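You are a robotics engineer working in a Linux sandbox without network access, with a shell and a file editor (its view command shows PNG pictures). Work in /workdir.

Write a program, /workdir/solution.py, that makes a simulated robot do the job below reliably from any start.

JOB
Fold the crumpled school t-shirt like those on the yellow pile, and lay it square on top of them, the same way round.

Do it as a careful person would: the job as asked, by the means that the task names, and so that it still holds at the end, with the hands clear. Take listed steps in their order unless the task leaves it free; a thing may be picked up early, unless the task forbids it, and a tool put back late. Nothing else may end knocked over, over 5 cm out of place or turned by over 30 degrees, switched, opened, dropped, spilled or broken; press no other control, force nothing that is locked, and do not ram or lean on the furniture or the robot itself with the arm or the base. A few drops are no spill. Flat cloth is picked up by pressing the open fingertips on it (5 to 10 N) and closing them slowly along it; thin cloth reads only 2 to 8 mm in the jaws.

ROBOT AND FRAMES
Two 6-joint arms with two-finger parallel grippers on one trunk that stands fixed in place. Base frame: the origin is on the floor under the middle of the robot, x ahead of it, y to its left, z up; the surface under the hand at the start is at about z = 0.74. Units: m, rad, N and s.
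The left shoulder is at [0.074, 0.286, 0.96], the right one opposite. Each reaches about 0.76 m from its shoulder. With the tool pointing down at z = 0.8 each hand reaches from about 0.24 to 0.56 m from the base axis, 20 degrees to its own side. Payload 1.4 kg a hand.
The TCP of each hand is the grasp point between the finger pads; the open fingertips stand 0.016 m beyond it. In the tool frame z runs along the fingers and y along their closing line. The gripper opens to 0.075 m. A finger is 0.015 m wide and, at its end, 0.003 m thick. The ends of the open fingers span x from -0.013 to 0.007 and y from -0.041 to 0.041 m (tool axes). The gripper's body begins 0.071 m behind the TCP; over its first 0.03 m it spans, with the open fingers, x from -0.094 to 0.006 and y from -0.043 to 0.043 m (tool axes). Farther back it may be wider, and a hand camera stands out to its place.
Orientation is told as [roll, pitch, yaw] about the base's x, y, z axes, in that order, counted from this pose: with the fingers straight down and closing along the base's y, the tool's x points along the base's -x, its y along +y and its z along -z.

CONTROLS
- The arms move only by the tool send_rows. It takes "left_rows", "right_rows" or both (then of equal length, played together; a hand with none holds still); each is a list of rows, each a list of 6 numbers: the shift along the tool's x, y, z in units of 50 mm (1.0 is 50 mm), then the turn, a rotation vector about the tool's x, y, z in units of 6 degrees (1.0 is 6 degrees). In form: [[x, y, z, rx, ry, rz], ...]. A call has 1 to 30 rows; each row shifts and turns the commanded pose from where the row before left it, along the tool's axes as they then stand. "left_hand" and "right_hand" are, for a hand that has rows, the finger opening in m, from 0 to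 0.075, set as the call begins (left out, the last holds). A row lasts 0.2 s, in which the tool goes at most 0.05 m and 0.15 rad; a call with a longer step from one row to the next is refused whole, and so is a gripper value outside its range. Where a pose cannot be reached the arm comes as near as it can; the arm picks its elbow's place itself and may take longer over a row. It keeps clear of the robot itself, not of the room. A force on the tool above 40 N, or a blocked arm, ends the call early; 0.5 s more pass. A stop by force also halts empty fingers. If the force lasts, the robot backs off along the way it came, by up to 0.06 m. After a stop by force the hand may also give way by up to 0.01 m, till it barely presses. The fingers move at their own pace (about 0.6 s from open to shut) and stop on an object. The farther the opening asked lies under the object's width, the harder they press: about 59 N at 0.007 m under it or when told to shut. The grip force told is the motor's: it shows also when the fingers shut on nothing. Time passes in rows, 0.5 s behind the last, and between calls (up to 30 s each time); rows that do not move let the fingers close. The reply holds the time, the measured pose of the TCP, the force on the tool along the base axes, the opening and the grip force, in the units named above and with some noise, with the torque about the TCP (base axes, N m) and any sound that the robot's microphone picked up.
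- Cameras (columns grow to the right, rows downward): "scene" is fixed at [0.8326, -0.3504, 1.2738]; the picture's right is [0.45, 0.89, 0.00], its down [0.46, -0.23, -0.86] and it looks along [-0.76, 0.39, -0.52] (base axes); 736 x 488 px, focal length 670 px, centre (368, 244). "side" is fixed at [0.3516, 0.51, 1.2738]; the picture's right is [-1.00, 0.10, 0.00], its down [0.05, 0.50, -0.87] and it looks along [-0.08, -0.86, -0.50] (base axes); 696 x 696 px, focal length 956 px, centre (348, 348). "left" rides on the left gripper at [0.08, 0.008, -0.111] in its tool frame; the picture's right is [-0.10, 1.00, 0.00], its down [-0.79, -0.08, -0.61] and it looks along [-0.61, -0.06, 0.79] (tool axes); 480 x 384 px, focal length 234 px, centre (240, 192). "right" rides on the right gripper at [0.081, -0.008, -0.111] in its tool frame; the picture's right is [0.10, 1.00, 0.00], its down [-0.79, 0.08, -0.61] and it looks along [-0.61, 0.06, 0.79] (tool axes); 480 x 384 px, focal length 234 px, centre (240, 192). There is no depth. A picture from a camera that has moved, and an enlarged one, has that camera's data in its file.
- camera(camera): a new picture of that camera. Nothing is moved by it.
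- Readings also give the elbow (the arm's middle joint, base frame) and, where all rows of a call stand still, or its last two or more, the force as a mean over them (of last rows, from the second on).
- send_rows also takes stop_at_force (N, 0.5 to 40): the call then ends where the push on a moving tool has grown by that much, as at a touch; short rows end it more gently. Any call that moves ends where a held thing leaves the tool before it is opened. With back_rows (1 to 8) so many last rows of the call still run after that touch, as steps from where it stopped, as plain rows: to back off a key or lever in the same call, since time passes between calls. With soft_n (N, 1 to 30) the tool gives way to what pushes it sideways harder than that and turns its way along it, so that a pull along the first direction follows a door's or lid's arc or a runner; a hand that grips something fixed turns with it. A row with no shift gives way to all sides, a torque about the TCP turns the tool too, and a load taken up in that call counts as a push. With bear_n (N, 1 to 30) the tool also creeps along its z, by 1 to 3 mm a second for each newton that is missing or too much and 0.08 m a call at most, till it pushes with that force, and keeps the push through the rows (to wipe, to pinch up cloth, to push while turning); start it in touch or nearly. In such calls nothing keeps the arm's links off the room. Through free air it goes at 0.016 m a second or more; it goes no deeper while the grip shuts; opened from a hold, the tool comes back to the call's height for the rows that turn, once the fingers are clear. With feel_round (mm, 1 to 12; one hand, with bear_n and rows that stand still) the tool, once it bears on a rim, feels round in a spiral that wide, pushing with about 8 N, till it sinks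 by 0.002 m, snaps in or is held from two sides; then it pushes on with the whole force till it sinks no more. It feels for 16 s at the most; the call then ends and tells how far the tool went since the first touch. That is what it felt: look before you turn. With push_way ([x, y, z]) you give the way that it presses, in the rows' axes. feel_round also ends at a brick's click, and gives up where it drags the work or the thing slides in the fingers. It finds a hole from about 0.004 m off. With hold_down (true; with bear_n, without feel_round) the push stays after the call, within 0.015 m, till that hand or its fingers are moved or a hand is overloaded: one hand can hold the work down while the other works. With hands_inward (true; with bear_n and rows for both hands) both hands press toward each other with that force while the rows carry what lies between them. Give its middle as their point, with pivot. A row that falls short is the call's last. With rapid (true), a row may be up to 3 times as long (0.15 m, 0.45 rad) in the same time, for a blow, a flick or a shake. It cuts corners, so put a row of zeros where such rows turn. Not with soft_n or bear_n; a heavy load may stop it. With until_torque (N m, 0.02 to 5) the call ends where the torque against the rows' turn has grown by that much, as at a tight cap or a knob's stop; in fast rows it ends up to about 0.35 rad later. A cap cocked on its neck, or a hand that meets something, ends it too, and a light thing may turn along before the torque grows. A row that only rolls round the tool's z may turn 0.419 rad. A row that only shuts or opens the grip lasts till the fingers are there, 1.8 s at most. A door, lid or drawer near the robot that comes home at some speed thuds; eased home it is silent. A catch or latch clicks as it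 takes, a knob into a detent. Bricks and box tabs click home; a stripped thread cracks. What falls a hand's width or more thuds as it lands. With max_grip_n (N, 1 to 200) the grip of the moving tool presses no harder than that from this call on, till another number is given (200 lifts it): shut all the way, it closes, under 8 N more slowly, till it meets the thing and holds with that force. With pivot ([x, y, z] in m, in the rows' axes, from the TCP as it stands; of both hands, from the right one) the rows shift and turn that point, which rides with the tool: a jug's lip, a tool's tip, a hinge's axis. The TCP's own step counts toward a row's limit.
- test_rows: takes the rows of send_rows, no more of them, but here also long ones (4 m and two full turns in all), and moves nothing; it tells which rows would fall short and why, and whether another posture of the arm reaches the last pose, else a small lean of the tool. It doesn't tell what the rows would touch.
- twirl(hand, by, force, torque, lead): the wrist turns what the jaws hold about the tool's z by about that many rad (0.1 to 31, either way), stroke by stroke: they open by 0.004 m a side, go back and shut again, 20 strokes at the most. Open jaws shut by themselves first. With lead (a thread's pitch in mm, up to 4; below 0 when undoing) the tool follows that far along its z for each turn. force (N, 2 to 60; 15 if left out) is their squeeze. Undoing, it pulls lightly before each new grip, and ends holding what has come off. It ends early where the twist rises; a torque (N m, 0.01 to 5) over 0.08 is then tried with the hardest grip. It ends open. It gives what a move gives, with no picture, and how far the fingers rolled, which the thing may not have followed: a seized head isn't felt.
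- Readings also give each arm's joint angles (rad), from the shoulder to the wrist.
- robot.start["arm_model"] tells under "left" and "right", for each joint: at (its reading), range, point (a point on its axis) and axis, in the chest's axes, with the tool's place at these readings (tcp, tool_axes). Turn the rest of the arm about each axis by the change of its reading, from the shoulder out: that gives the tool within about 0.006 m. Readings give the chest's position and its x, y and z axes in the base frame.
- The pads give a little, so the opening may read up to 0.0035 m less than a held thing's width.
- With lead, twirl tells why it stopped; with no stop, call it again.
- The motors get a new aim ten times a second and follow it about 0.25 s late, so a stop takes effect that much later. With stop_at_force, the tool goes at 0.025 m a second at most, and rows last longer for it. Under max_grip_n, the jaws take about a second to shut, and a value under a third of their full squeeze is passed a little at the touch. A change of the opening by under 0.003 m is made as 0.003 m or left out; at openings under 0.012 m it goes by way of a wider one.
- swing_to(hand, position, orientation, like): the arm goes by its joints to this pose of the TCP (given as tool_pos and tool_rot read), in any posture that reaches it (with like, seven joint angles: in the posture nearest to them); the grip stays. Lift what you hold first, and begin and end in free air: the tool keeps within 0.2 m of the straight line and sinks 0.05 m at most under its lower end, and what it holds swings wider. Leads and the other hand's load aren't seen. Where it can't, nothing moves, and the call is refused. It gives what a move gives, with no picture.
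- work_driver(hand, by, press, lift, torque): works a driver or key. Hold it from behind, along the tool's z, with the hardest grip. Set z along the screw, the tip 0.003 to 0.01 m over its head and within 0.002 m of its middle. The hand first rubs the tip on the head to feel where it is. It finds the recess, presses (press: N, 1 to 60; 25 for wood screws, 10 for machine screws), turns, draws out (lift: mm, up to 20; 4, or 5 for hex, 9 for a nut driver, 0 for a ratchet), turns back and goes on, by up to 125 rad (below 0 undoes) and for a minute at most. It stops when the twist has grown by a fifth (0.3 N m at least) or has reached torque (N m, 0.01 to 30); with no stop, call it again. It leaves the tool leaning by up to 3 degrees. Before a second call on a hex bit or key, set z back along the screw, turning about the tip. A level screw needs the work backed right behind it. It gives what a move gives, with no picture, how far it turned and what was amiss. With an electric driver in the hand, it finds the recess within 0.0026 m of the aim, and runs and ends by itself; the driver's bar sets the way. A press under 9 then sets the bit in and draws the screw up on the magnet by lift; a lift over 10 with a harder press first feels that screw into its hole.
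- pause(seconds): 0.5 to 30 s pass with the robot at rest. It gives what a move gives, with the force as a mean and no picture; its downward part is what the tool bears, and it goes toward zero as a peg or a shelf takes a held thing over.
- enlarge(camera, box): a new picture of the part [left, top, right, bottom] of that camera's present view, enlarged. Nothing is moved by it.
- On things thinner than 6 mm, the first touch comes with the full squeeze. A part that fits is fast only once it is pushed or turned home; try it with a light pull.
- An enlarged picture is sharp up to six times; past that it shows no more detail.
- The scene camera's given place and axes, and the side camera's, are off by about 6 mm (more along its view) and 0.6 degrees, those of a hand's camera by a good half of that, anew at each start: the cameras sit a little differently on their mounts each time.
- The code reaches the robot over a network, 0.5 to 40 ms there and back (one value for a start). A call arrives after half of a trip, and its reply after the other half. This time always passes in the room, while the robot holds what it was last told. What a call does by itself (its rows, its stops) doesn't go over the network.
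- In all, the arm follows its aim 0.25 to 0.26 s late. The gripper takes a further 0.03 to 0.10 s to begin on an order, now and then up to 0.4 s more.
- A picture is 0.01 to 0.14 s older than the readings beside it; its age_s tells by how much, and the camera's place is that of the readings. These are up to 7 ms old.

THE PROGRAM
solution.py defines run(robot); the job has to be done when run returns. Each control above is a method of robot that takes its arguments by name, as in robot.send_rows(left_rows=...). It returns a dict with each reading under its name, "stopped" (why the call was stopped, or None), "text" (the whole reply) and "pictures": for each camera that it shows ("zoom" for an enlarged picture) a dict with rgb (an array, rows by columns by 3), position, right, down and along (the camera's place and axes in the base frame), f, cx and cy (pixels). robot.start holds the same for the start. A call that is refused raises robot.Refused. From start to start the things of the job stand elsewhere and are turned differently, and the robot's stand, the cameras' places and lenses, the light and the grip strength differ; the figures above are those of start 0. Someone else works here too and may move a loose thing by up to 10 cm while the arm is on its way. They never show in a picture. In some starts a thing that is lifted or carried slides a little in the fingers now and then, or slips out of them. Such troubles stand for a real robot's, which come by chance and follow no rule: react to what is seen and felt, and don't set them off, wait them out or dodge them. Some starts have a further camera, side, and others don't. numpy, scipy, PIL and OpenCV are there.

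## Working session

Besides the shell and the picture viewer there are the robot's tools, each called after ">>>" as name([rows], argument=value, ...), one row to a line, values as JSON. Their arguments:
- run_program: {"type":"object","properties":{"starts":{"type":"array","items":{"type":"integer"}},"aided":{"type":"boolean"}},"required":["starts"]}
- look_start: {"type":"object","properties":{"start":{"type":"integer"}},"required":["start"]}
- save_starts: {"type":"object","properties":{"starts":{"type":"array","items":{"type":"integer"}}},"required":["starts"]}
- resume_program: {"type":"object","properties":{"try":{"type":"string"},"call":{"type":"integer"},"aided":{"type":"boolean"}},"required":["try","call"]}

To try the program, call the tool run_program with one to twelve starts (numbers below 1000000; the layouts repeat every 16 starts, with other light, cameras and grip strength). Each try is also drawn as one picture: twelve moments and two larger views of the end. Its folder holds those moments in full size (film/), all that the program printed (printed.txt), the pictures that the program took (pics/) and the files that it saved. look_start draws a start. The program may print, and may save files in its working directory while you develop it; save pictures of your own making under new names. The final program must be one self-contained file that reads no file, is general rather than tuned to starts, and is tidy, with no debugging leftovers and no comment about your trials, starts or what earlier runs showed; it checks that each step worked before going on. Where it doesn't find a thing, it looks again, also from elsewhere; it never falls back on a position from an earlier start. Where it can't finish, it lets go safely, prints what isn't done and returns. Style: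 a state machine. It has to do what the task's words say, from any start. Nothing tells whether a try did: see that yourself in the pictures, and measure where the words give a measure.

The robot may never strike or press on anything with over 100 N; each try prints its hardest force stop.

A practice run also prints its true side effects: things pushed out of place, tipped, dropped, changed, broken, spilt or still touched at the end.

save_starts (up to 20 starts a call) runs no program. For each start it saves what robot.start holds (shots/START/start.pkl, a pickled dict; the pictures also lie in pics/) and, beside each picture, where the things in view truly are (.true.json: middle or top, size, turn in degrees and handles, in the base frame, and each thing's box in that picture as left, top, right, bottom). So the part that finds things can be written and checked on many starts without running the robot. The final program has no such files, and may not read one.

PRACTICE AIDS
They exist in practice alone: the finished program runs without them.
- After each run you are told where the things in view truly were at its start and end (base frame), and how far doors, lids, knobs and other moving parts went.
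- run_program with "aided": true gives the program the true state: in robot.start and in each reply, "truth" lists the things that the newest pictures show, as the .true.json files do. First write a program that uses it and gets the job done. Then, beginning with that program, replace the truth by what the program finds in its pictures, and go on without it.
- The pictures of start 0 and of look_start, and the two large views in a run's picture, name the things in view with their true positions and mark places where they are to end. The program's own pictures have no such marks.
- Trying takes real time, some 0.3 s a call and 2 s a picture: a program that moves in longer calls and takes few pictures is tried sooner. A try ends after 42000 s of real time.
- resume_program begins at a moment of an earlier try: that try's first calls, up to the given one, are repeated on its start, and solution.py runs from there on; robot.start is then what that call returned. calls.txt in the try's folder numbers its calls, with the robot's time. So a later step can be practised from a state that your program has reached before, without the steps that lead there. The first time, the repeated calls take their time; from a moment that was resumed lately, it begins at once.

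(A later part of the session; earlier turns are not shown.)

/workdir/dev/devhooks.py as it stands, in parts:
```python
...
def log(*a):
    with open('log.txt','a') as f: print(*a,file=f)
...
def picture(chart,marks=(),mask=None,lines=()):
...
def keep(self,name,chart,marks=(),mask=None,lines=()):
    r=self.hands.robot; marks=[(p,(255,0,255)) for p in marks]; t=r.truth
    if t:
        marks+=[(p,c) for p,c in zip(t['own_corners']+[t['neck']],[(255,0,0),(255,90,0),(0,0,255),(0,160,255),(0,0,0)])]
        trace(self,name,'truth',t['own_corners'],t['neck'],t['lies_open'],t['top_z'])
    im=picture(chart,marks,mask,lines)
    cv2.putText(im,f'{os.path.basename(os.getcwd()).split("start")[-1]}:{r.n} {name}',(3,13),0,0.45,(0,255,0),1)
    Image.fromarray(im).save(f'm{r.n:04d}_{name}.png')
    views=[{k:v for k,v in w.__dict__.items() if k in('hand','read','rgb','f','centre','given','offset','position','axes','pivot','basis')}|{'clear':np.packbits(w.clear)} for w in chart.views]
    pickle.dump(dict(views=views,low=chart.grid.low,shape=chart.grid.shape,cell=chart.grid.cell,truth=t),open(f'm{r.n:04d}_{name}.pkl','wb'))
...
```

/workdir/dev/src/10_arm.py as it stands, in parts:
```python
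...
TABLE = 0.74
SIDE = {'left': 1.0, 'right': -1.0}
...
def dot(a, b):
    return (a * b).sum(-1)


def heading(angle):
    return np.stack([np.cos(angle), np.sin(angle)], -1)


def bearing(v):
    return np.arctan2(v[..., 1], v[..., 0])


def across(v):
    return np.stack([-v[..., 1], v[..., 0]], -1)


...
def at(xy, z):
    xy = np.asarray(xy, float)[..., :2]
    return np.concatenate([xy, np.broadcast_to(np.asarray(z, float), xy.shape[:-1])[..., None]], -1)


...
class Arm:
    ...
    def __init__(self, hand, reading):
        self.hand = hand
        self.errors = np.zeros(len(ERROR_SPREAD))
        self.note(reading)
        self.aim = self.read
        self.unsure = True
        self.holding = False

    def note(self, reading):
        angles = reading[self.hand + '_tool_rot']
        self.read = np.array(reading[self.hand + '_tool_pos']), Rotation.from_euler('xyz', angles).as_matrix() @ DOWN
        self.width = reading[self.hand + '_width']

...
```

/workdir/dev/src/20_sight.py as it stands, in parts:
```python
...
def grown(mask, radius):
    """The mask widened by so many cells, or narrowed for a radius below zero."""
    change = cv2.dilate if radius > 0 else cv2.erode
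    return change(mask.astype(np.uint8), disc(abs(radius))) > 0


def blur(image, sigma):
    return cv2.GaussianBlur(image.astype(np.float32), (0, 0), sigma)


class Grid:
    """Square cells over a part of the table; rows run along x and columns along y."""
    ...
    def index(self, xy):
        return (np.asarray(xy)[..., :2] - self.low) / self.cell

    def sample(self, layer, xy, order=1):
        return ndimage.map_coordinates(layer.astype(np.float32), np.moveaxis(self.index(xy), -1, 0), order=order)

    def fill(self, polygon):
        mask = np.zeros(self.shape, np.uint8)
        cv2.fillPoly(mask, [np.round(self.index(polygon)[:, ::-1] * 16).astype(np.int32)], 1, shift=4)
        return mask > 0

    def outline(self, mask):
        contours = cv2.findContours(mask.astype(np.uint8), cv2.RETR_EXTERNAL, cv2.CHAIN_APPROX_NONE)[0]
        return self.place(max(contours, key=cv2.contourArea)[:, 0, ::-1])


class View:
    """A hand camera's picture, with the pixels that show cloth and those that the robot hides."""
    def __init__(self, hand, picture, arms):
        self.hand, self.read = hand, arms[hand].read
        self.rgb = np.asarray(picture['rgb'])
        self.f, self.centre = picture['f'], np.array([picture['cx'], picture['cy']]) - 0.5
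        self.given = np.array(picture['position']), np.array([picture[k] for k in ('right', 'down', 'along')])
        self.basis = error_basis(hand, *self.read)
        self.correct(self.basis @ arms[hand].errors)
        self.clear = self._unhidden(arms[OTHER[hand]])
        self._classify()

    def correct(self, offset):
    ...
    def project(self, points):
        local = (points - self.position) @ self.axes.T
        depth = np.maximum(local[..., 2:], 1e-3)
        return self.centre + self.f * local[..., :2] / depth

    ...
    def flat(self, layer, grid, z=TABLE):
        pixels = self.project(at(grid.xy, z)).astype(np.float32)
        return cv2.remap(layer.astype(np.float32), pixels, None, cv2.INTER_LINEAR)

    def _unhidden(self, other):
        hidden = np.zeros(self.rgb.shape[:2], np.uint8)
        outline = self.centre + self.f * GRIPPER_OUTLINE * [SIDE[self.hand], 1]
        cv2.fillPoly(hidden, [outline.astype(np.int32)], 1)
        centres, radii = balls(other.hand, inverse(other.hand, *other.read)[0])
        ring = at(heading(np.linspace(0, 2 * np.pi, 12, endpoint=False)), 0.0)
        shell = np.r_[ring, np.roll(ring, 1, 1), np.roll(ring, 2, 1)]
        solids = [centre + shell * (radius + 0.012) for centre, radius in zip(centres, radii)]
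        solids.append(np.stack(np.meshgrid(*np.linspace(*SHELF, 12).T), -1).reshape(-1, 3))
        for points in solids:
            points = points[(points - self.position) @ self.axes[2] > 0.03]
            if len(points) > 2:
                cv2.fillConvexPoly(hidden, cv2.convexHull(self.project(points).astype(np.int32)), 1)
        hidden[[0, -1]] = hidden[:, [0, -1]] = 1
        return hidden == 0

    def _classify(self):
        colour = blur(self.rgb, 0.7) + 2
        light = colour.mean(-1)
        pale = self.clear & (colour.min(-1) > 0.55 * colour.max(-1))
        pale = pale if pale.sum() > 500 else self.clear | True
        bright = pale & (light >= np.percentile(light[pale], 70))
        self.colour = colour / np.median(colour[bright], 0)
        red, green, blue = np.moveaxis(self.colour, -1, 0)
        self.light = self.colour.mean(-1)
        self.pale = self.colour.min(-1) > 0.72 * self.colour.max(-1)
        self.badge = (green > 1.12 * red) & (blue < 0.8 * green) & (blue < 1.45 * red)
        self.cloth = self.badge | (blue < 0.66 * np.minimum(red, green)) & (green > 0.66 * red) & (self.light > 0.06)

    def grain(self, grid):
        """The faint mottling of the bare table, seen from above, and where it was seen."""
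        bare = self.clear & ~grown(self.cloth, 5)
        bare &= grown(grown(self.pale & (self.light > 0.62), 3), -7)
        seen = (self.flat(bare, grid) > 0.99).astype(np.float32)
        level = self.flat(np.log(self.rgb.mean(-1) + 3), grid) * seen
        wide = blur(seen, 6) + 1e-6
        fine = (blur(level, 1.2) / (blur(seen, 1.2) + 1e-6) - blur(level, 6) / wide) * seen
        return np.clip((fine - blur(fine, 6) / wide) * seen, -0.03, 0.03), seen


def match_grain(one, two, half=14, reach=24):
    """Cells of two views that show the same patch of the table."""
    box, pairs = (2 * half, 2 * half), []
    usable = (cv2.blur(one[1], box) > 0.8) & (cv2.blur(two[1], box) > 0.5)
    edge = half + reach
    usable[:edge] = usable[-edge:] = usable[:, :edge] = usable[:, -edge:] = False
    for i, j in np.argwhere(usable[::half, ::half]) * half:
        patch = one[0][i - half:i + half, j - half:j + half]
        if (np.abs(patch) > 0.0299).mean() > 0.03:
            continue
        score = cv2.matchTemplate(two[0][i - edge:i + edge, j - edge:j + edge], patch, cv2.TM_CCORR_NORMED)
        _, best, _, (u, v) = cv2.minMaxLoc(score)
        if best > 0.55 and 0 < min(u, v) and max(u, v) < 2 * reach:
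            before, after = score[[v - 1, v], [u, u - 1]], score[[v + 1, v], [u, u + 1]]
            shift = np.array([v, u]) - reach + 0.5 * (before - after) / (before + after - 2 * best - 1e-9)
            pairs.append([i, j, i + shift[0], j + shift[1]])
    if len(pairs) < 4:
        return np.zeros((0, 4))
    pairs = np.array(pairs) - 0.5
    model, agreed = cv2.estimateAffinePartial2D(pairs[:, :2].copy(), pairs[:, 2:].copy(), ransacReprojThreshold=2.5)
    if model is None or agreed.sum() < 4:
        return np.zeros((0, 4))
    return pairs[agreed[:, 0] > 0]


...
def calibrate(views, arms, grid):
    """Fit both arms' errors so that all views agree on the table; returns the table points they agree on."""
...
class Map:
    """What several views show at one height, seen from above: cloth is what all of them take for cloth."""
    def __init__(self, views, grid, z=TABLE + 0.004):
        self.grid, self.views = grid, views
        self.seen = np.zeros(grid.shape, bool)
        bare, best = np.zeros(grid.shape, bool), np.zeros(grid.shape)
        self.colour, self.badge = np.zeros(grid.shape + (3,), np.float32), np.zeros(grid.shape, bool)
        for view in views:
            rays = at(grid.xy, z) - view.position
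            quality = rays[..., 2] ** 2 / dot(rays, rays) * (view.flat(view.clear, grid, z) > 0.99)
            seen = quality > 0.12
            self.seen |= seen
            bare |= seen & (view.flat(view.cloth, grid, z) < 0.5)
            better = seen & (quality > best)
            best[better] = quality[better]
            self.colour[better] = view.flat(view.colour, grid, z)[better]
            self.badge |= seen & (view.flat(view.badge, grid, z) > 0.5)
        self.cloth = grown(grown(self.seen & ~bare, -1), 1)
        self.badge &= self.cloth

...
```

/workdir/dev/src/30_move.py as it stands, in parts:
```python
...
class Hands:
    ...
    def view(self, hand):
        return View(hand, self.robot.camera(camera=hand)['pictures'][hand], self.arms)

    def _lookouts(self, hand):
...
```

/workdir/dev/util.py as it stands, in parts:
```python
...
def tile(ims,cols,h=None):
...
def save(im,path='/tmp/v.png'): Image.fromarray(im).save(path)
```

```bash
cd /workdir; sed -n 1,60p runs/008_start0/solution.py; cat > /tmp/t1.py <<'E'
import sys,pickle,time,glob; sys.path.insert(0,'/workdir/dev')
from util import *
exec(''.join(open(f).read() for f in sorted(glob.glob('/workdir/dev/src/[123]*.py'))))
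L=pickle.load(open('/workdir/runs/008_start0/log.pkl','rb'))
print([(c,r['time']) for c,p,r,t in L][:8], L[0][2].keys())
E
python /tmp/t1.py
```

```text
import sys; sys.path.insert(0,'/workdir/dev')
from bot import *
def run(robot):
    t0=time.time()
    b=Bot(robot,False)
    log=[]
    def snap(cams):
        for c,p in zip(cams,b.pic(*cams)): log.append((c,p,{k:v for k,v in b.last.items() if k not in('pictures','text')},b.truth))
    snap(['scene','side','left','right'])
    views=[(0.20,0,1.02,0,0),(0.20,-35,1.02,0,0),(0.22,35,1.02,0,0),(0.33,40,0.98,0,0),(0.33,0,0.98,0,0),(0.30,-35,0.98,0,0),(0.30,-35,0.98,0,60),(0.30,-35,0.98,0,-50),
           (0.30,-25,0.90,0,0),(0.25,-25,1.08,20,0),(0.42,-10,0.95,0,-80),(0.42,20,0.95,0,80),(0.42,20,0.90,25,0)]
    for r,a,z,tilt,spin in views:
        g={}
        for h,sg in SIDE.items():
            an=np.radians(a*sg)
            g[h]=([0.06+r*np.cos(an),0.3*sg+r*np.sin(an),z],orient(a*sg,tilt,spin*sg))
        b.move(g,hold=1)
        snap(['left','right'])
    pickle.dump(log,open('log.pkl','wb'))
    print('real',time.time()-t0)
[('scene', 0.0), ('side', 0.0), ('left', 0.0), ('right', 0.0), ('left', 2.2), ('right', 2.2), ('left', 4.0), ('right', 4.0)] dict_keys(['stopped', 'time', 'left_tool_pos', 'left_tool_rot', 'left_force', 'left_torque', 'left_width', 'left_finger_force', 'left_joint angles', 'left_elbow', 'right_tool_pos', 'right_tool_rot', 'right_force', 'right_torque', 'right_width', 'right_finger_force', 'right_joint angles', 'right_elbow', 'chest position', 'chest axes', 'truth', 'arm_model'])
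```

```bash
cd /workdir; cat > dev/off.py <<'E'
import sys,pickle,time,glob; sys.path.insert(0,'/workdir/dev')
from util import *
np.set_printoptions(precision=3, suppress=True, linewidth=200)
exec(''.join(open(f).read() for f in sorted(glob.glob('/workdir/dev/src/*.py'))))
def views008(s,pick=(1,2,3,6,9,10,12)):
    L=pickle.load(open(f'/workdir/runs/008_start{s}/log.pkl','rb'))
    L=[l for l in L if l[0] in SIDE][2:]
    arms={h:Arm(h,L[0][2]) for h in SIDE}; V=[]
    for k,(c,p,r,t) in enumerate(L):
        if k//2 in pick:
            for a in arms.values(): a.note(r)
            V.append(View(c,p,arms))
    return V,arms,L
def loadmap(path):
    d=pickle.load(open(path,'rb')); V=[]
    for w in d['views']:
        v=View.__new__(View); v.__dict__.update(w); v.clear=np.unpackbits(w['clear']).reshape(v.rgb.shape[:2])>0; v._classify(); V.append(v)
    g=Grid(d['low'],d['low']+(np.array(d['shape'])-0.5)*d['cell'],d['cell'])
    return V,g,d['truth']
E
cat > /tmp/t1.py <<'E'
exec(open('/workdir/dev/off.py').read())
import devhooks
G=Grid((0.0,-1.0),(1.05,1.0),0.003)
ims=[]
for s in (0,3,4,9,12,13):
    t=time.time(); V,arms,L=views008(s); t1=time.time()
    P=calibrate(V,arms,G); t2=time.time()
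    M=Map(V,G); print(s,len(P),t1-t,t2-t1,time.time()-t2,np.degrees(arms['left'].errors[:6]),np.degrees(arms['right'].errors[:6]))
    im=devhooks.picture(M,[(p,(255,0,0)) for p in P[::5]])
    ims.append(im); pickle.dump((V,P),open(f'/tmp/cal{s}.pkl','wb'))
save(tile(ims,2))
E
python /tmp/t1.py
```

```text
0 691 0.887706995010376 2.1630191802978516 0.591646671295166 [ 0.604 -1.122  0.858  0.566  1.844  1.019] [ 0.427 -1.055  0.472  0.629  0.84  -2.218]
3 598 0.6915998458862305 2.0367109775543213 0.6795601844787598 [ 0.621 -1.34   1.294  3.116  2.02  -3.33 ] [ 0.052 -1.691  0.926  2.714 -1.072 -0.332]
4 141 0.7585983276367188 2.0316238403320312 0.7431387901306152 [-0.546 -0.879  0.337  0.463 -0.301 -5.632] [-0.041  0.356  0.242  2.357  0.87  -0.923]
9 1074 0.8851263523101807 2.8145360946655273 0.7717926502227783 [-0.9   -0.048 -0.18  -0.768  1.231  4.244] [-1.062  0.208  0.84   0.959 -0.314  0.81 ]
12 807 0.8721425533294678 2.407151460647583 0.7803027629852295 [-2.138 -0.308 -0.107 -1.777 -0.95   1.607] [-1.331 -0.8    1.12   0.469 -0.169  0.523]
13 426 0.87017822265625 2.2053322792053223 0.7667112350463867 [ 1.378 -0.254 -0.219  1.739  1.263 -1.208] [ 2.486 -0.727 -0.578 -0.818  3.432 -2.427]
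```

View /tmp/v.png

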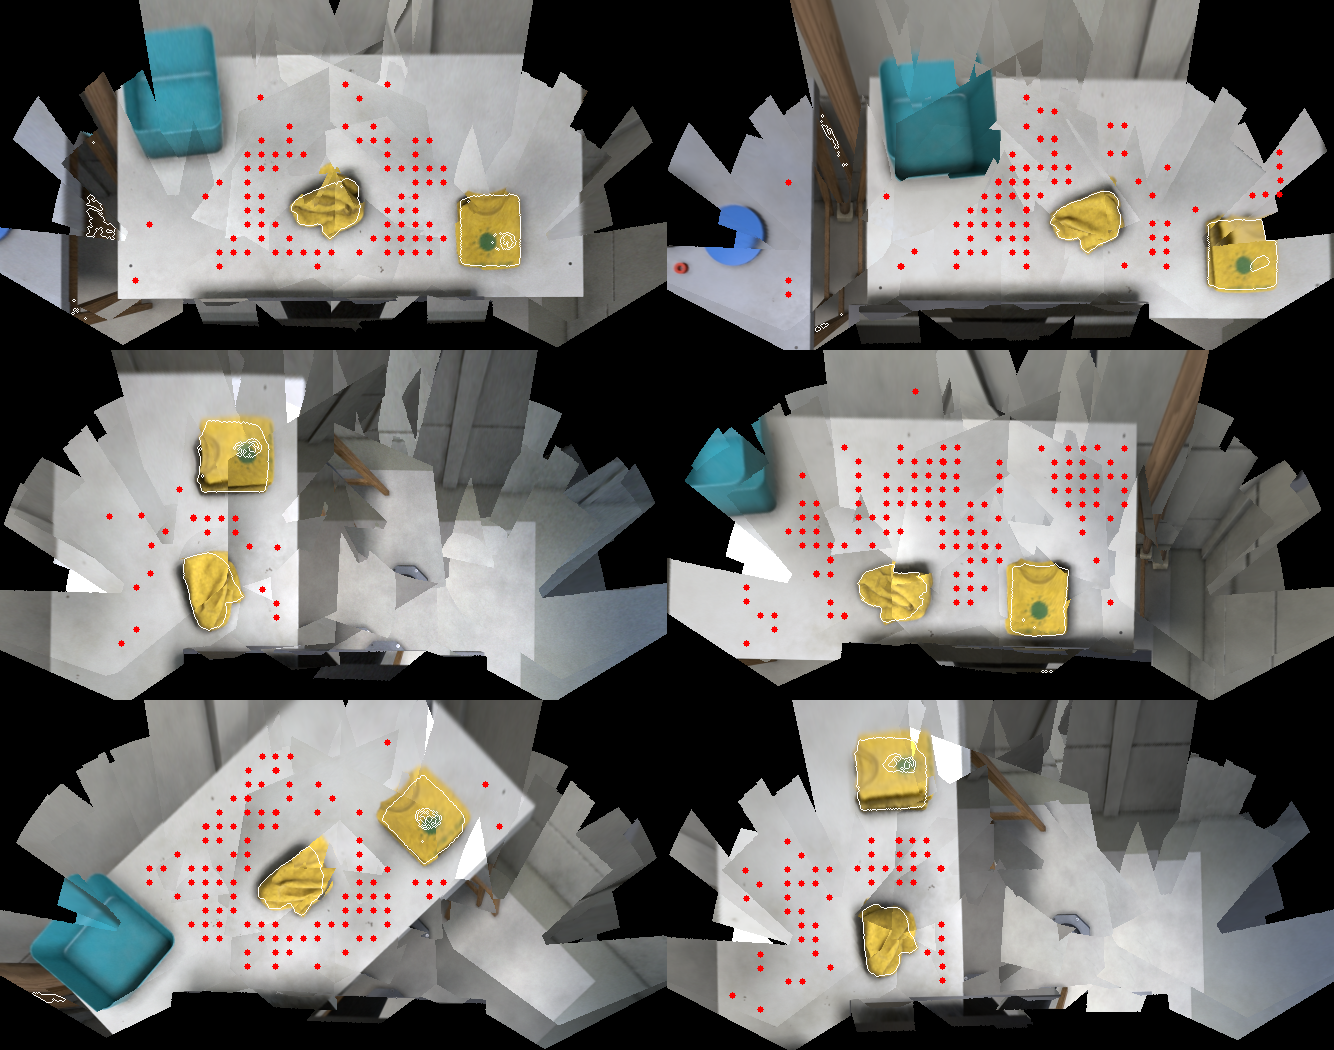

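```bash
cd /workdir; cat > /tmp/t2.py <<'E'
exec(open('/workdir/dev/off.py').read())
for s in (0,4,13,12):
    V,P=pickle.load(open(f'/tmp/cal{s}.pkl','rb'))
    for h in SIDE:
        o=[]
        for v in V:
            if v.hand!=h: continue
            px=v.project(at(P,TABLE)); ok=ndimage.map_coordinates(v.clear,px[:,::-1].T,order=0)>0
            if ok.sum()>5:
                q=px[ok].round().astype(int); o.append(np.median(v.rgb[q[:,1],q[:,0]],0).astype(int).tolist())
        print(s,h,o)
ims=[]
for s in (4,13):
    V,P=pickle.load(open(f'/tmp/cal{s}.pkl','rb'))
    ims+=[V[k].rgb for k in (0,1,6,7,8,9)]
save(tile(ims,4,256))
E
python /tmp/t2.py
```

```text
0 left [[195, 188, 169], [178, 173, 156], [190, 185, 168], [159, 153, 138], [179, 174, 154], [168, 162, 146], [198, 191, 174]]
0 right [[165, 151, 131], [193, 177, 153], [180, 164, 143], [202, 187, 159], [177, 163, 142], [172, 157, 136], [178, 164, 141]]
4 left [[191, 170, 142], [208, 184, 155], [199, 176, 149], [173, 152, 128], [175, 156, 131], [177, 157, 134], [190, 168, 142]]
4 right [[149, 139, 117], [163, 151, 129], [201, 186, 157]]
13 left [[185, 173, 150], [192, 179, 155], [178, 166, 142], [184, 171, 148], [173, 161, 139], [189, 177, 154], [202, 187, 160]]
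13 right [[192, 184, 161], [194, 186, 164], [206, 197, 171], [198, 189, 164], [167, 160, 140]]
12 left [[158, 152, 133], [153, 148, 131], [153, 147, 129], [142, 137, 121], [146, 140, 124], [154, 148, 132], [156, 149, 133]]
12 right [[149, 147, 130], [171, 168, 151], [175, 172, 155], [150, 148, 132], [138, 136, 121], [156, 153, 139], [135, 133, 119]]
```

View /tmp/v.png

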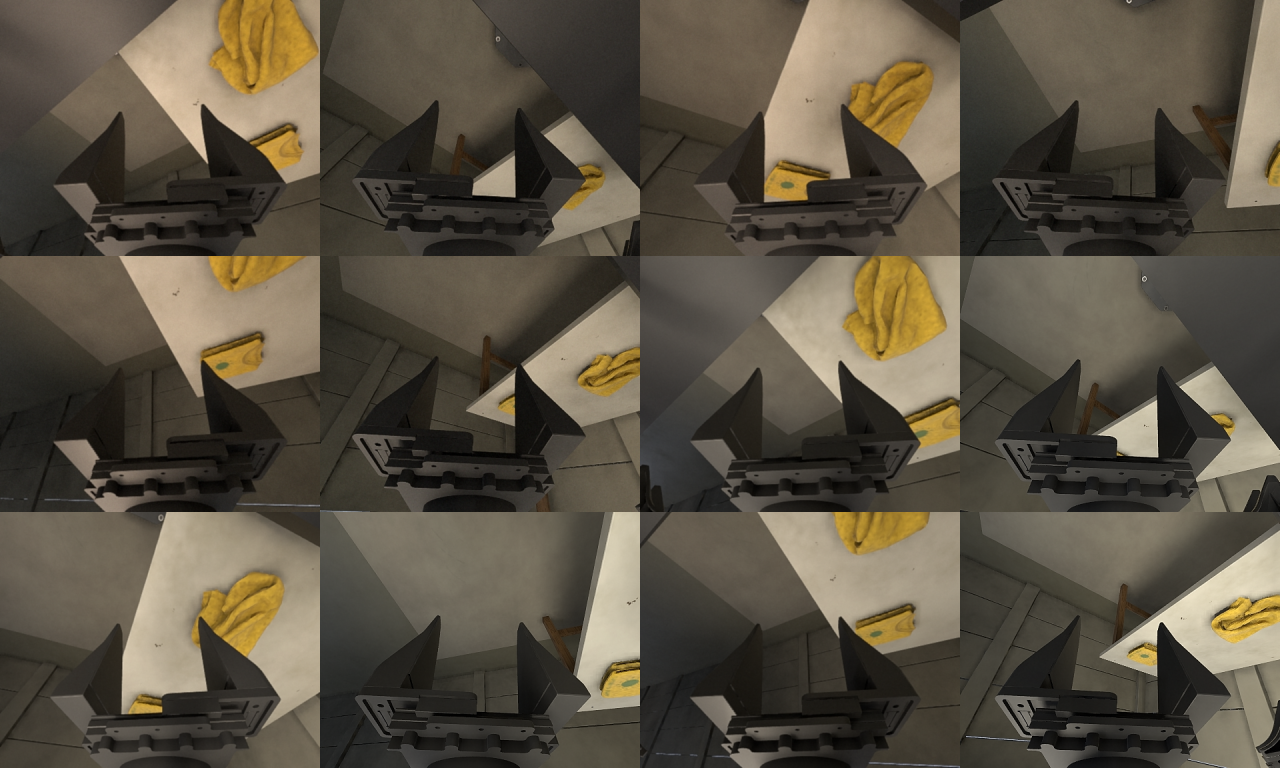

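```bash
cd /workdir; python - <<'E'
import re
s=open('dev/src/20_sight.py').read()
s=s.replace("""        self.clear = self._unhidden(arms[OTHER[hand]])
        self._classify()
""","""        self.clear = self._unhidden(arms[OTHER[hand]])
""")
old=s[s.index("    def _classify(self):"):s.index("    def grain(self")]
new='''    def classify(self, white):
        self.colour = (blur(self.rgb, 0.7) + 2) / white
        red, green, blue = np.moveaxis(self.colour, -1, 0)
        self.light = self.colour.mean(-1)
        self.pale = self.colour.min(-1) > 0.72 * self.colour.max(-1)
        self.badge = (green > 1.15 * red) & (blue < 0.92 * green) & (self.light > 0.15)
        self.cloth = self.badge | (blue < 0.66 * np.minimum(red, green)) & (green > 0.66 * red) & (self.light > 0.06)

'''
s=s.replace(old,new)
s=s.replace('''def match_grain(''','''def table_white(views):
    """The table's colour as one camera shows it: that of the brightest pale pixels in its views."""
    pixels = np.concatenate([view.rgb[view.clear][::7] for view in views]) + 2.0
    pixels = pixels[pixels.min(1) > 0.55 * pixels.max(1)]
    light = pixels.mean(1)
    return np.median(pixels[light > 0.8 * np.percentile(light, 98)], 0).astype(np.float32)


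def match_grain(''')
s=s.replace("self.pale & (self.light > 0.62)","self.pale & (self.light > 0.58)")
open('dev/src/20_sight.py','w').write(s)
s=open('dev/off.py').read()
s=s.replace("""    return V,arms,L""","""    for h in SIDE:
        w=table_white([v for v in V if v.hand==h])
        for v in V:
            if v.hand==h: v.classify(w)
    return V,arms,L""").replace("v._classify()","v.classify(w['white'])")
open('dev/off.py','w').write(s)
s=open('dev/devhooks.py').read()
s=s.replace("{'clear':np.packbits(w.clear)}","{'clear':np.packbits(w.clear),'white':self.hands[w.hand].white}")
open('dev/devhooks.py','w').write(s)
E
cat > /tmp/t1.py <<'E'
exec(open('/workdir/dev/off.py').read())
G=Grid((0.0,-1.0),(1.05,1.0),0.003)
for s in (0,1,2,3,4,5,7,8,9,12,13,15):
    V,arms,L=views008(s); P=calibrate(V,arms,G)
    for v in V:
        for k in('colour','light','pale','badge','cloth'): pass
    pickle.dump((V,P),open(f'/tmp/cal{s}.pkl','wb'))
    o={}
    for h in SIDE:
        C=np.concatenate([v.colour[grown(v.badge&v.clear,-2)] for v in V if v.hand==h]); 
        T=np.concatenate([v.colour[grown((v.colour[...,0]<0.5*v.colour[...,2])&v.clear&(v.light>0.15),-2)] for v in V if v.hand==h])
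        Y=np.concatenate([v.colour[grown(v.cloth&~v.badge&v.clear,-4)] for v in V if v.hand==h])
        print(s,len(P),h[0],len(C),np.median(C,0) if len(C) else '',len(T),np.median(T,0) if len(T) else '',np.median(Y,0))
E
python /tmp/t1.py
```

```text
0 689 l 0  15706 [0.272 0.606 0.699] [0.837 0.712 0.302]
0 689 r 2434 [0.36  0.491 0.318] 340 [0.413 0.651 1.089] [0.826 0.703 0.282]
1 647 l 32 [0.286 0.359 0.302] 51844 [0.271 0.608 0.665] [0.842 0.722 0.333]
1 647 r 304 [0.413 0.558 0.368] 8154 [0.307 0.728 0.818] [0.97  0.832 0.377]
2 548 l 7 [0.412 0.491 0.368] 15857 [0.241 0.567 0.634] [0.821 0.694 0.296]
2 548 r 1858 [0.407 0.549 0.365] 984 [0.181 0.471 0.516] [0.914 0.773 0.308]
3 612 l 44 [0.412 0.745 0.489] 73339 [0.247 0.553 0.602] [0.883 0.748 0.329]
3 612 r 601 [0.45  0.605 0.397] 9873 [0.274 0.65  0.743] [0.952 0.813 0.344]
4 166 l 1053 [0.385 0.511 0.338] 0  [0.944 0.801 0.336]
4 166 r 0  0  [0.936 0.802 0.35 ]
5 943 l 422 [0.466 0.58  0.514] 40402 [0.26  0.58  0.637] [0.805 0.684 0.307]
5 943 r 71 [0.554 0.659 0.491] 4109 [0.298 0.661 0.807] [0.91  0.771 0.324]
7 985 l 13 [0.399 0.482 0.348] 14139 [0.261 0.613 0.677] [0.777 0.657 0.274]
7 985 r 1662 [0.339 0.483 0.303] 271 [0.262 0.679 0.774] [0.862 0.724 0.285]
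8 1139 l 19 [0.437 0.537 0.394] 8081 [0.288 0.626 0.747] [0.886 0.75  0.326]
8 1139 r 3889 [0.386 0.546 0.353] 35 [0.396 0.616 1.023] [0.92  0.784 0.32 ]
9 1047 l 577 [0.381 0.514 0.341] 10269 [0.264 0.606 0.675] [0.932 0.792 0.347]
9 1047 r 2445 [0.433 0.612 0.386] 1109 [0.208 0.541 0.594] [1.063 0.902 0.361]
12 763 l 0  51753 [0.232 0.565 0.638] [1.004 0.839 0.355]
12 763 r 1932 [0.396 0.55  0.361] 3339 [0.29  0.698 0.792] [0.982 0.827 0.361]
13 442 l 31 [0.522 0.616 0.463] 0  [0.937 0.796 0.331]
13 442 r 2 [0.582 0.678 0.523] 0  [0.985 0.852 0.415]
15 1133 l 18 [0.482 0.577 0.433] 15594 [0.264 0.567 0.7  ] [0.906 0.772 0.337]
15 1133 r 2010 [0.35  0.48  0.315] 2795 [0.17  0.446 0.496] [0.855 0.716 0.29 ]
```

```bash
cd /workdir; python - <<'E'
s=open('dev/src/20_sight.py').read()
old=s[s.index("        self.badge = (green > 1.15"):s.index("    def grain(self")]
s=s.replace(old,"""        self.cloth = (blue < 0.72 * green) & (green > 0.68 * red) & (self.light > 0.06)
        self.badge = (green > 1.1 * red) & (blue < 0.85 * green) & (self.light > 0.15)
        self.cloth |= self.badge

""")
s=s.replace('''    def _unhidden(self, other):''','''    def quality(self, grid, z=TABLE):
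        """For each cell, the squared sine of the angle under which it is seen; zero where it is not."""
        rays = at(grid.xy, z) - self.position
        return rays[..., 2] ** 2 / dot(rays, rays) * (self.flat(self.clear, grid, z) > 0.99)

    def _unhidden(self, other):''')
s=s.replace('''            rays = at(grid.xy, z) - view.position
            quality = rays[..., 2] ** 2 / dot(rays, rays) * (view.flat(view.clear, grid, z) > 0.99)
            seen = quality > 0.12
''','''            quality = view.quality(grid, z)
            seen = quality > 0.06
''')
open('dev/src/20_sight.py','w').write(s)
s=open('dev/src/10_arm.py').read()
s=s.replace("""        self.holding = False

    def note""","""        self.holding = False
        self.white = None

    def note""")
open('dev/src/10_arm.py','w').write(s)
s=open('dev/src/30_move.py').read()
s=s.replace("""        return View(hand, self.robot.camera(camera=hand)['pictures'][hand], self.arms)
""","""        view = View(hand, self.robot.camera(camera=hand)['pictures'][hand], self.arms)
        if self.arms[hand].white is not None:
            view.classify(self.arms[hand].white)
        return view
""")
open('dev/src/30_move.py','w').write(s)
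E
cat > dev/src/25_scene.py <<'E'

# ---------------------------------------------------------------- the table and the pile

ROOM = Grid((0.0, -1.0), (1.05, 1.0), 0.003)
WORK_AREA = np.array([0.42, 0.52])


def around(centre, reach, cell=0.002):
    return Grid(np.asarray(centre)[:2] - reach, np.asarray(centre)[:2] + reach, cell)


def find_table(views, agreed):
    """Cells of the table's top, and those among them on which nothing but cloth lies."""
    votes = weight = 0
    for view in views:
        quality = view.quality(ROOM)
        votes = votes + quality * view.flat(view.cloth | view.pale & (view.light > 0.6), ROOM)
        weight = weight + quality
    labels, count = ndimage.label(grown(grown(votes > 0.55 * weight + 0.01, -4), 4))
    hits = np.bincount(ROOM.sample(labels, agreed, 0).astype(int), minlength=count + 2)
    bare = labels == 1 + np.argmax(hits[1:])
    table = ROOM.fill(cv2.convexHull(ROOM.outline(bare).astype(np.float32))[:, 0])
    return table, bare


def find_work_place(free):
    """The middle of a free area that both hands reach as well as can be."""
    blocked = cv2.blur((~free).astype(np.float32), tuple((WORK_AREA[::-1] / ROOM.cell).astype(int)))
    x, y = np.moveaxis(ROOM.xy, -1, 0)
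    cost = 4 * blocked + 0.3 * np.abs(y) + 0.6 * np.abs(x - 0.42) + 10 * (x < 0.39)
    return ROOM.place(np.unravel_index(np.argmin(cost), ROOM.shape))


class Packet:
    """A folded shirt seen from above: its middle, the way its collar points, and its length and width."""

    def __init__(self, chart, mask):
        grid = chart.grid
        self.outline = grid.outline(mask)
        cells = grid.xy[mask]
        angles = np.radians(np.arange(0, 90, 0.5))
        along, sideways = cells[::3] @ heading(angles).T, cells[::3] @ across(heading(angles)).T
        spans = [np.percentile(side, [2, 98], axis=0) for side in (along, sideways)]
        sizes = np.array([span[1] - span[0] for span in spans]) / 0.96
        best = np.argmin(sizes.prod(0))
        axes = np.array([heading(angles[best]), across(heading(angles[best]))])
        self.centre = np.array([span[:, best].mean() for span in spans]) @ axes
        longer = np.argmax(sizes[:, best])
        self.length, self.width = sizes[longer, best], sizes[1 - longer, best]
        self.fullness = len(cells) * grid.cell ** 2 / (self.length * self.width)
        badge = grown(grown(chart.badge & mask, -0.008 / grid.cell), 0.008 / grid.cell)
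        self.badge = grid.xy[badge].mean(0) if badge.any() else None
        self.way = axes[longer]
        if self.badge is not None and (self.badge - self.centre) @ self.way > 0:
            self.way = -self.way

    def place(self, along, sideways=0.0):
        return self.centre + np.multiply.outer(along, self.way) + np.multiply.outer(sideways, across(self.way))

    def corners(self, margin=0.0):
        return self.place(np.array([1, 1, -1, -1]) * (self.length / 2 + margin),
                          np.array([1, -1, -1, 1]) * (self.width / 2 + margin))


def badge_height(views, centre):
    """The height at which the views agree best on where the badge is."""
    grid = around(centre, 0.14, 0.004)
    heights, scores = np.arange(TABLE + 0.01, TABLE + 0.11, 0.003), []
    for z in heights:
        badges = np.array([view.flat(view.badge & view.clear, grid, z) for view in views])
        badges = badges[badges.sum((1, 2)) > 25]
        scores.append((badges.sum(0) ** 2).sum() / badges.sum() if len(badges) > 1 else 0)
    return heights[np.argmax(scores)] if max(scores) > 1.3 else None


def find_stack(views, centre, top):
    """The outline of what lies stacked up to a height, its sides left out."""
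    grid = around(centre, 0.24)
    chart = Map(views, grid, top - 0.004)
    chart.cloth &= Map(views, grid, TABLE + 0.008).cloth
    blobs = chart.blobs()
    if not blobs:
        return None
    stack = Packet(chart, min(blobs, key=lambda blob: np.linalg.norm(grid.xy[blob].mean(0) - centre)))
    stack.top, stack.chart = top, chart
    return stack


def find_pile(views, table):
    """The full rectangle with a badge on top among the patches of cloth."""
    chart = Map(views, ROOM, TABLE + 0.02)
    chart.cloth &= table
    stacks = []
    for blob in chart.blobs(0.015):
        centre = ROOM.xy[blob].mean(0)
        stacks.append(find_stack(views, centre, badge_height(views, centre) or TABLE + 0.04))
    stacks = [stack for stack in stacks if stack and stack.fullness > 0.9]
    return max(stacks, key=lambda stack: stack.fullness + 0.1 * (stack.badge is not None), default=None)
E
cat > /tmp/t1.py <<'E'
exec(open('/workdir/dev/off.py').read())
import devhooks
ims=[]
for s in (0,1,2,3,4,5,7,8,9,12,13,15):
    V,P=pickle.load(open(f'/tmp/cal{s}.pkl','rb'))
    for h in SIDE:
        w=table_white([v for v in V if v.hand==h])
        for v in V:
            if v.hand==h: v.classify(w)
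    t=time.time()
    table,bare=find_table(V,P); pile=find_pile(V,table); M=Map(V,ROOM)
    free=(bare|grown(M.cloth,17)&table)&~ROOM.fill(pile.corners(0.03))
    w=find_work_place(free)
    print(s,pile.centre,round(np.degrees(bearing(pile.way))),np.array([pile.length,pile.width,pile.top,pile.fullness]),pile.badge is not None,w,round(time.time()-t,1))
    im=devhooks.picture(M,[],free,[(pile.corners(),(255,0,0)),(w+WORK_AREA/2*np.array([[1,1],[1,-1],[-1,-1],[-1,1]]),(0,0,255)),(ROOM.outline(table),(0,255,0))])
    ims.append(im)
save(tile(ims,3,260))
E
python /tmp/t1.py
```

```text
0 [ 0.349 -0.465] 0 [0.2   0.177 0.774 1.009] True [ 0.42  -0.001] 3.6
1 [ 0.375 -0.696] 3 [0.193 0.177 0.78  0.999] False [ 0.42  -0.151] 3.5
2 [ 0.3   -0.404] 0 [0.202 0.175 0.777 1.001] True [ 0.42  -0.001] 3.5
3 [ 0.278 -0.708] 0 [0.194 0.179 0.777 0.97 ] False [ 0.42  -0.208] 3.5
4 [0.71  0.298] 90 [0.202 0.185 0.771 0.998] True [0.39  0.362] 3.5
5 [ 0.349 -0.681] 2 [0.197 0.176 0.78  0.972] True [ 0.42  -0.001] 3.3
7 [ 0.379 -0.418] 0 [0.196 0.175 0.777 1.003] True [ 0.42  -0.001] 3.5
8 [ 0.382 -0.318] 0 [0.196 0.171 0.777 1.007] True [0.42  0.059] 3.4
9 [ 0.295 -0.116] -3 [0.207 0.17  0.774 0.999] True [0.42  0.263] 3.5
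12 [ 0.673 -0.274] 45 [0.193 0.174 0.774 1.006] True [0.42  0.182] 3.2
13 [0.811 0.32 ] 91 [0.204 0.191 0.771 0.993] True [0.42 0.38] 3.0
15 [ 0.299 -0.41 ] -1 [0.201 0.175 0.777 0.999] True [ 0.42  -0.001] 2.9
```

View /tmp/v.png

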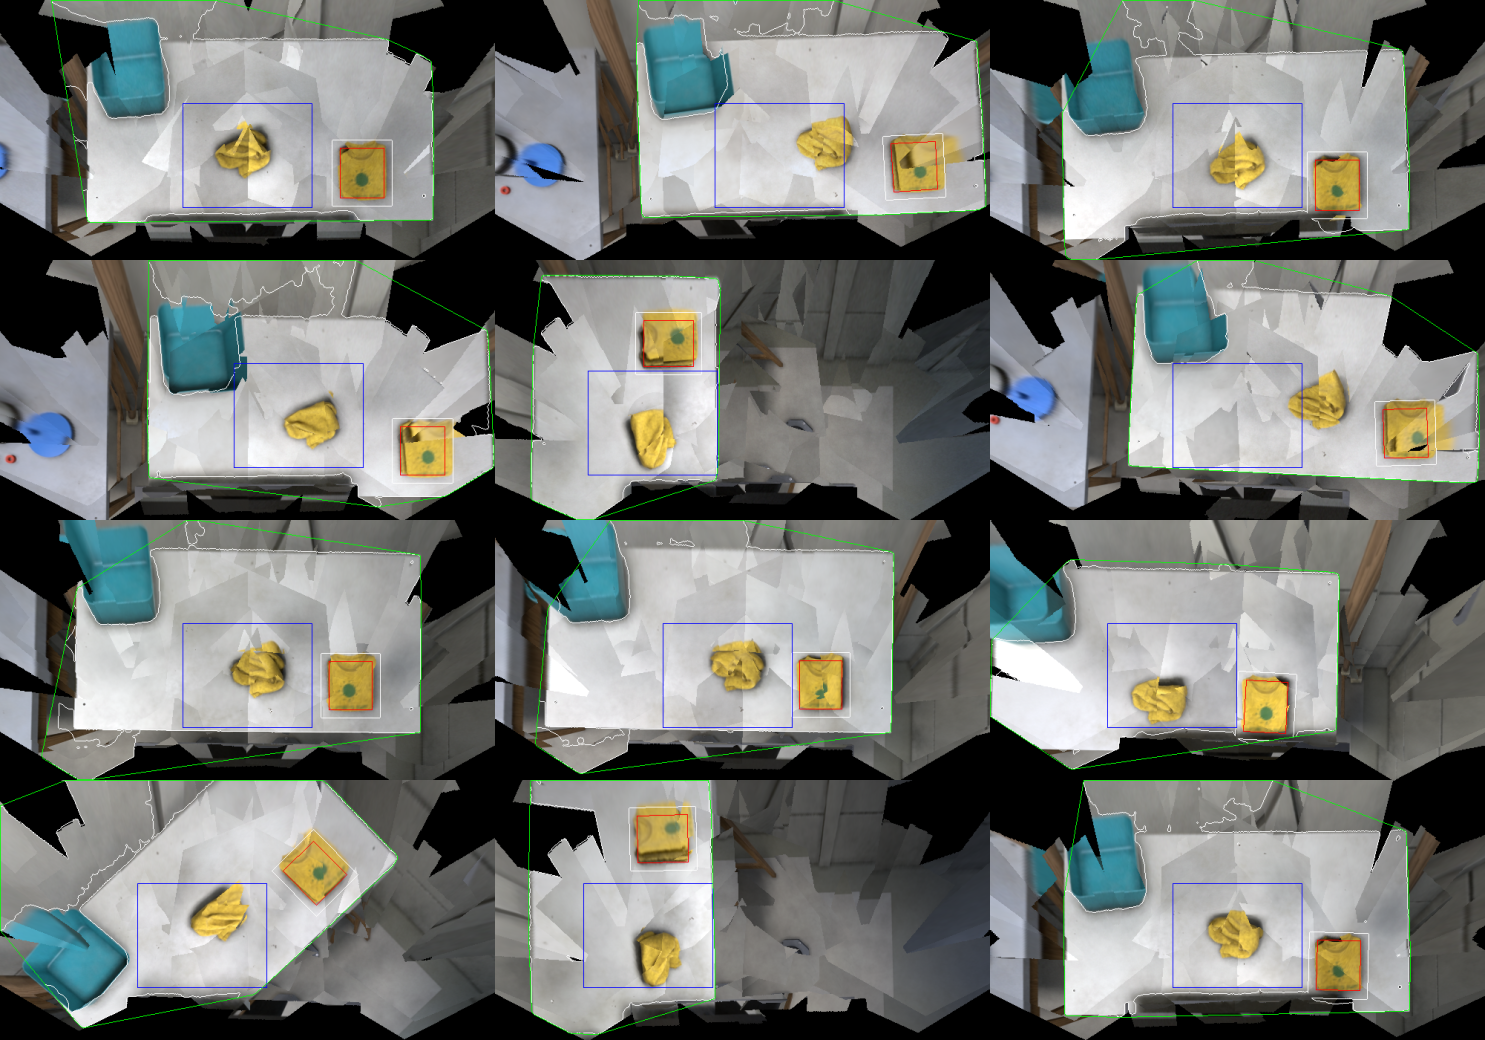

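```bash
cd /workdir; cat > /tmp/t1.py <<'E'
exec(open('/workdir/dev/off.py').read())
for s in (0,1,3,5,7,8,12,13):
    for pick in ((1,2,3,6,9,10,12),tuple(range(13))):
        V,arms,L=views008(s,pick); P=calibrate(V,arms,ROOM)
        table,bare=find_table(V,P); pile=find_pile(V,table)
        T={}
        for l in L:
            for x in (l[3].values() if isinstance(l[3],dict) else l[3]) or []:
                if 'folded' in x.get('name',''): T[tuple(x.get('middle',x.get('top')))]=1
        print(s,len(pick),len(P),pile.centre,round(np.degrees(bearing(pile.way)),1),round(pile.top,3),list(T),np.degrees(arms['left'].errors[:6]).round(1),np.degrees(arms['right'].errors[:6]).round(1))
E
python /tmp/t1.py
```

```text
Traceback (most recent call last):
  File "/tmp/t1.py", line 9, in <module>
    if 'folded' in x.get('name',''): T[tuple(x.get('middle',x.get('top')))]=1
                                       ~~~~~^^^^^^^^^^^^^^^^^^^^^^^^^^^^^^
TypeError: 'NoneType' object is not iterable
```

```bash
cd /workdir; python - <<'E'
import pickle
L=pickle.load(open('/workdir/runs/008_start5/log.pkl','rb'))
for l in L[:12]:
    if l[3]: print(l[3]); break
for l in L:
    for x in l[2].get('truth') or []:
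        if 'neck' not in x: print(x)
    if l[2].get('truth') and len(l[2]['truth'])>2: break
E
```

```text
[{'name': 'yellow school t-shirt', 'centre': [0.5, -0.33, 0.77], 'corners': [[0.392, -0.313, 0.742], [0.45, -0.416, 0.775], [0.588, -0.377, 0.789], [0.513, -0.201, 0.758]], 'top_z': 0.818, 'own_corners': [[0.464, -0.323, 0.741], [0.465, -0.264, 0.742], [0.452, -0.303, 0.763], [0.533, -0.325, 0.741]], 'lies_open': 0.21, 'neck': [0.524, -0.262, 0.743]}, {'name': 'folded school t-shirt', 'centre': [0.405, -0.665, 0.771], 'size': [0.189, 0.229, 0.021], 'yaw': -89.0, 'tilt': 0, 'foot_top_z': [0.761, 0.782]}, {'name': 'folded school t-shirt', 'centre': [0.415, -0.66, 0.75], 'size': [0.189, 0.229, 0.021], 'yaw': -91.0, 'tilt': 0, 'foot_top_z': [0.738, 0.762]}]
{'name': 'folded school t-shirt', 'centre': [0.405, -0.665, 0.771], 'size': [0.189, 0.229, 0.021], 'yaw': -89.0, 'tilt': 0, 'foot_top_z': [0.761, 0.782]}
{'name': 'folded school t-shirt', 'centre': [0.415, -0.66, 0.75], 'size': [0.189, 0.229, 0.021], 'yaw': -91.0, 'tilt': 0, 'foot_top_z': [0.738, 0.762]}
```

```bash
cd /workdir; cat > /tmp/t1.py <<'E'
exec(open('/workdir/dev/off.py').read())
for s in (0,1,3,5,7,8,12,13):
    for pick in ((1,2,3,6,9,10,12),tuple(range(13))):
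        V,arms,L=views008(s,pick); P=calibrate(V,arms,ROOM)
        table,bare=find_table(V,P); pile=find_pile(V,table)
        T=[x['centre'] for l in L for x in l[3] or [] if 'folded' in x['name'] and x['centre'][2]>0.76][:1]
        print(s,len(pick),len(P),pile.centre,round(np.degrees(bearing(pile.way)),1),round(pile.top,3),T,np.degrees(arms['left'].errors[:6]).round(1),np.degrees(arms['right'].errors[:6]).round(1))
E
python /tmp/t1.py
```

```text
0 7 681 [ 0.349 -0.466] 2.5 0.774 [[0.355, -0.465, 0.771]] [ 0.6 -1.1  0.9  0.5  1.9  1. ] [ 0.4 -1.   0.5  0.6  0.9 -2.2]
0 13 2666 [ 0.348 -0.465] 2.0 0.774 [[0.355, -0.465, 0.771]] [ 0.5 -1.6  1.2  0.4  1.7  0.9] [ 0.6 -1.1  0.3  0.8  0.9 -2.1]
1 7 660 [ 0.376 -0.697] 0.0 0.78 [[0.355, -0.715, 0.771]] [ 1.8 -0.5  0.7  1.1 -0.5  1.6] [ 2.3 -1.1  1.  -4.4 -1.3  2.8]
1 13 2816 [ 0.414 -0.693] 96.5 0.78 [[0.355, -0.715, 0.771]] [ 1.8 -1.   0.9  1.  -0.4  1.6] [ 2.4 -1.7  1.3 -4.7 -1.2  3.1]
3 7 622 [ 0.277 -0.708] 4.0 0.777 [[0.305, -0.715, 0.771]] [ 0.6 -1.4  1.4  3.   2.  -3.3] [ 0.1 -1.9  1.   2.7 -1.  -0.3]
3 13 2482 [ 0.253 -0.714] -83.5 0.771 [[0.305, -0.715, 0.771]] [ 0.6 -2.   1.5  2.9  2.1 -3.7] [ 0.4 -2.3  1.5  2.1 -0.8 -0.3]
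5 7 959 [ 0.349 -0.681] -1.5 0.78 [[0.405, -0.665, 0.771]] [-2.8 -1.5  0.2 -0.7  0.4  1.4] [-3.1 -1.1  1.7  4.7 -1.7  0.9]
5 13 4297 [ 0.345 -0.674] 179.0 0.783 [[0.405, -0.665, 0.771]] [-3.2 -1.4  0.3 -1.   0.3  1.3] [-3.4 -1.9  1.6  5.  -1.8  0.9]
7 7 977 [ 0.379 -0.418] 0.0 0.777 [[0.405, -0.415, 0.771]] [-1.4 -0.1  0.1  2.6 -1.2 -0.5] [ 0.7 -0.8  0.7  3.3  3.   1.3]
7 13 4018 [ 0.38  -0.418] 0.0 0.774 [[0.405, -0.415, 0.771]] [-1.5 -0.2  0.3  2.2 -1.4 -0.7] [ 0.7 -0.9  0.8  3.1  3.2  1.2]
8 7 1145 [ 0.382 -0.318] 0.0 0.777 [[0.405, -0.315, 0.771]] [-1.  -0.3  0.5  0.5  0.9  2.2] [-1.1 -1.2  0.9  2.5 -1.1 -0.6]
8 13 4337 [ 0.383 -0.318] -1.0 0.777 [[0.405, -0.315, 0.771]] [-0.9 -0.8  0.6  0.2  0.8  2.1] [-1.  -0.9  0.8  2.6 -1.  -0.6]
12 7 766 [ 0.673 -0.273] 43.5 0.774 [[0.686, -0.254, 0.771]] [-2.1 -0.3 -0.1 -1.8 -1.   1.6] [-1.3 -0.7  1.1  0.5 -0.2  0.5]
12 13 3287 [ 0.676 -0.272] 45.0 0.771 [[0.686, -0.254, 0.771]] [-2.1 -0.3 -0.1 -1.9 -0.8  1.7] [-1.4 -1.2  1.3  0.4 -0.2  0.5]
13 7 434 [0.811 0.32 ] 92.0 0.771 [[0.815, 0.305, 0.771]] [ 1.3 -0.1 -0.3  1.8  1.3 -1.2] [ 2.4 -0.8 -0.4 -1.   3.4 -2.4]
13 13 1453 [0.811 0.316] 90.0 0.771 [[0.815, 0.305, 0.771]] [ 1.3 -0.4 -0.2  1.8  1.3 -1.2] [ 2.4 -0.8 -0.4 -1.   3.5 -2.3]
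```

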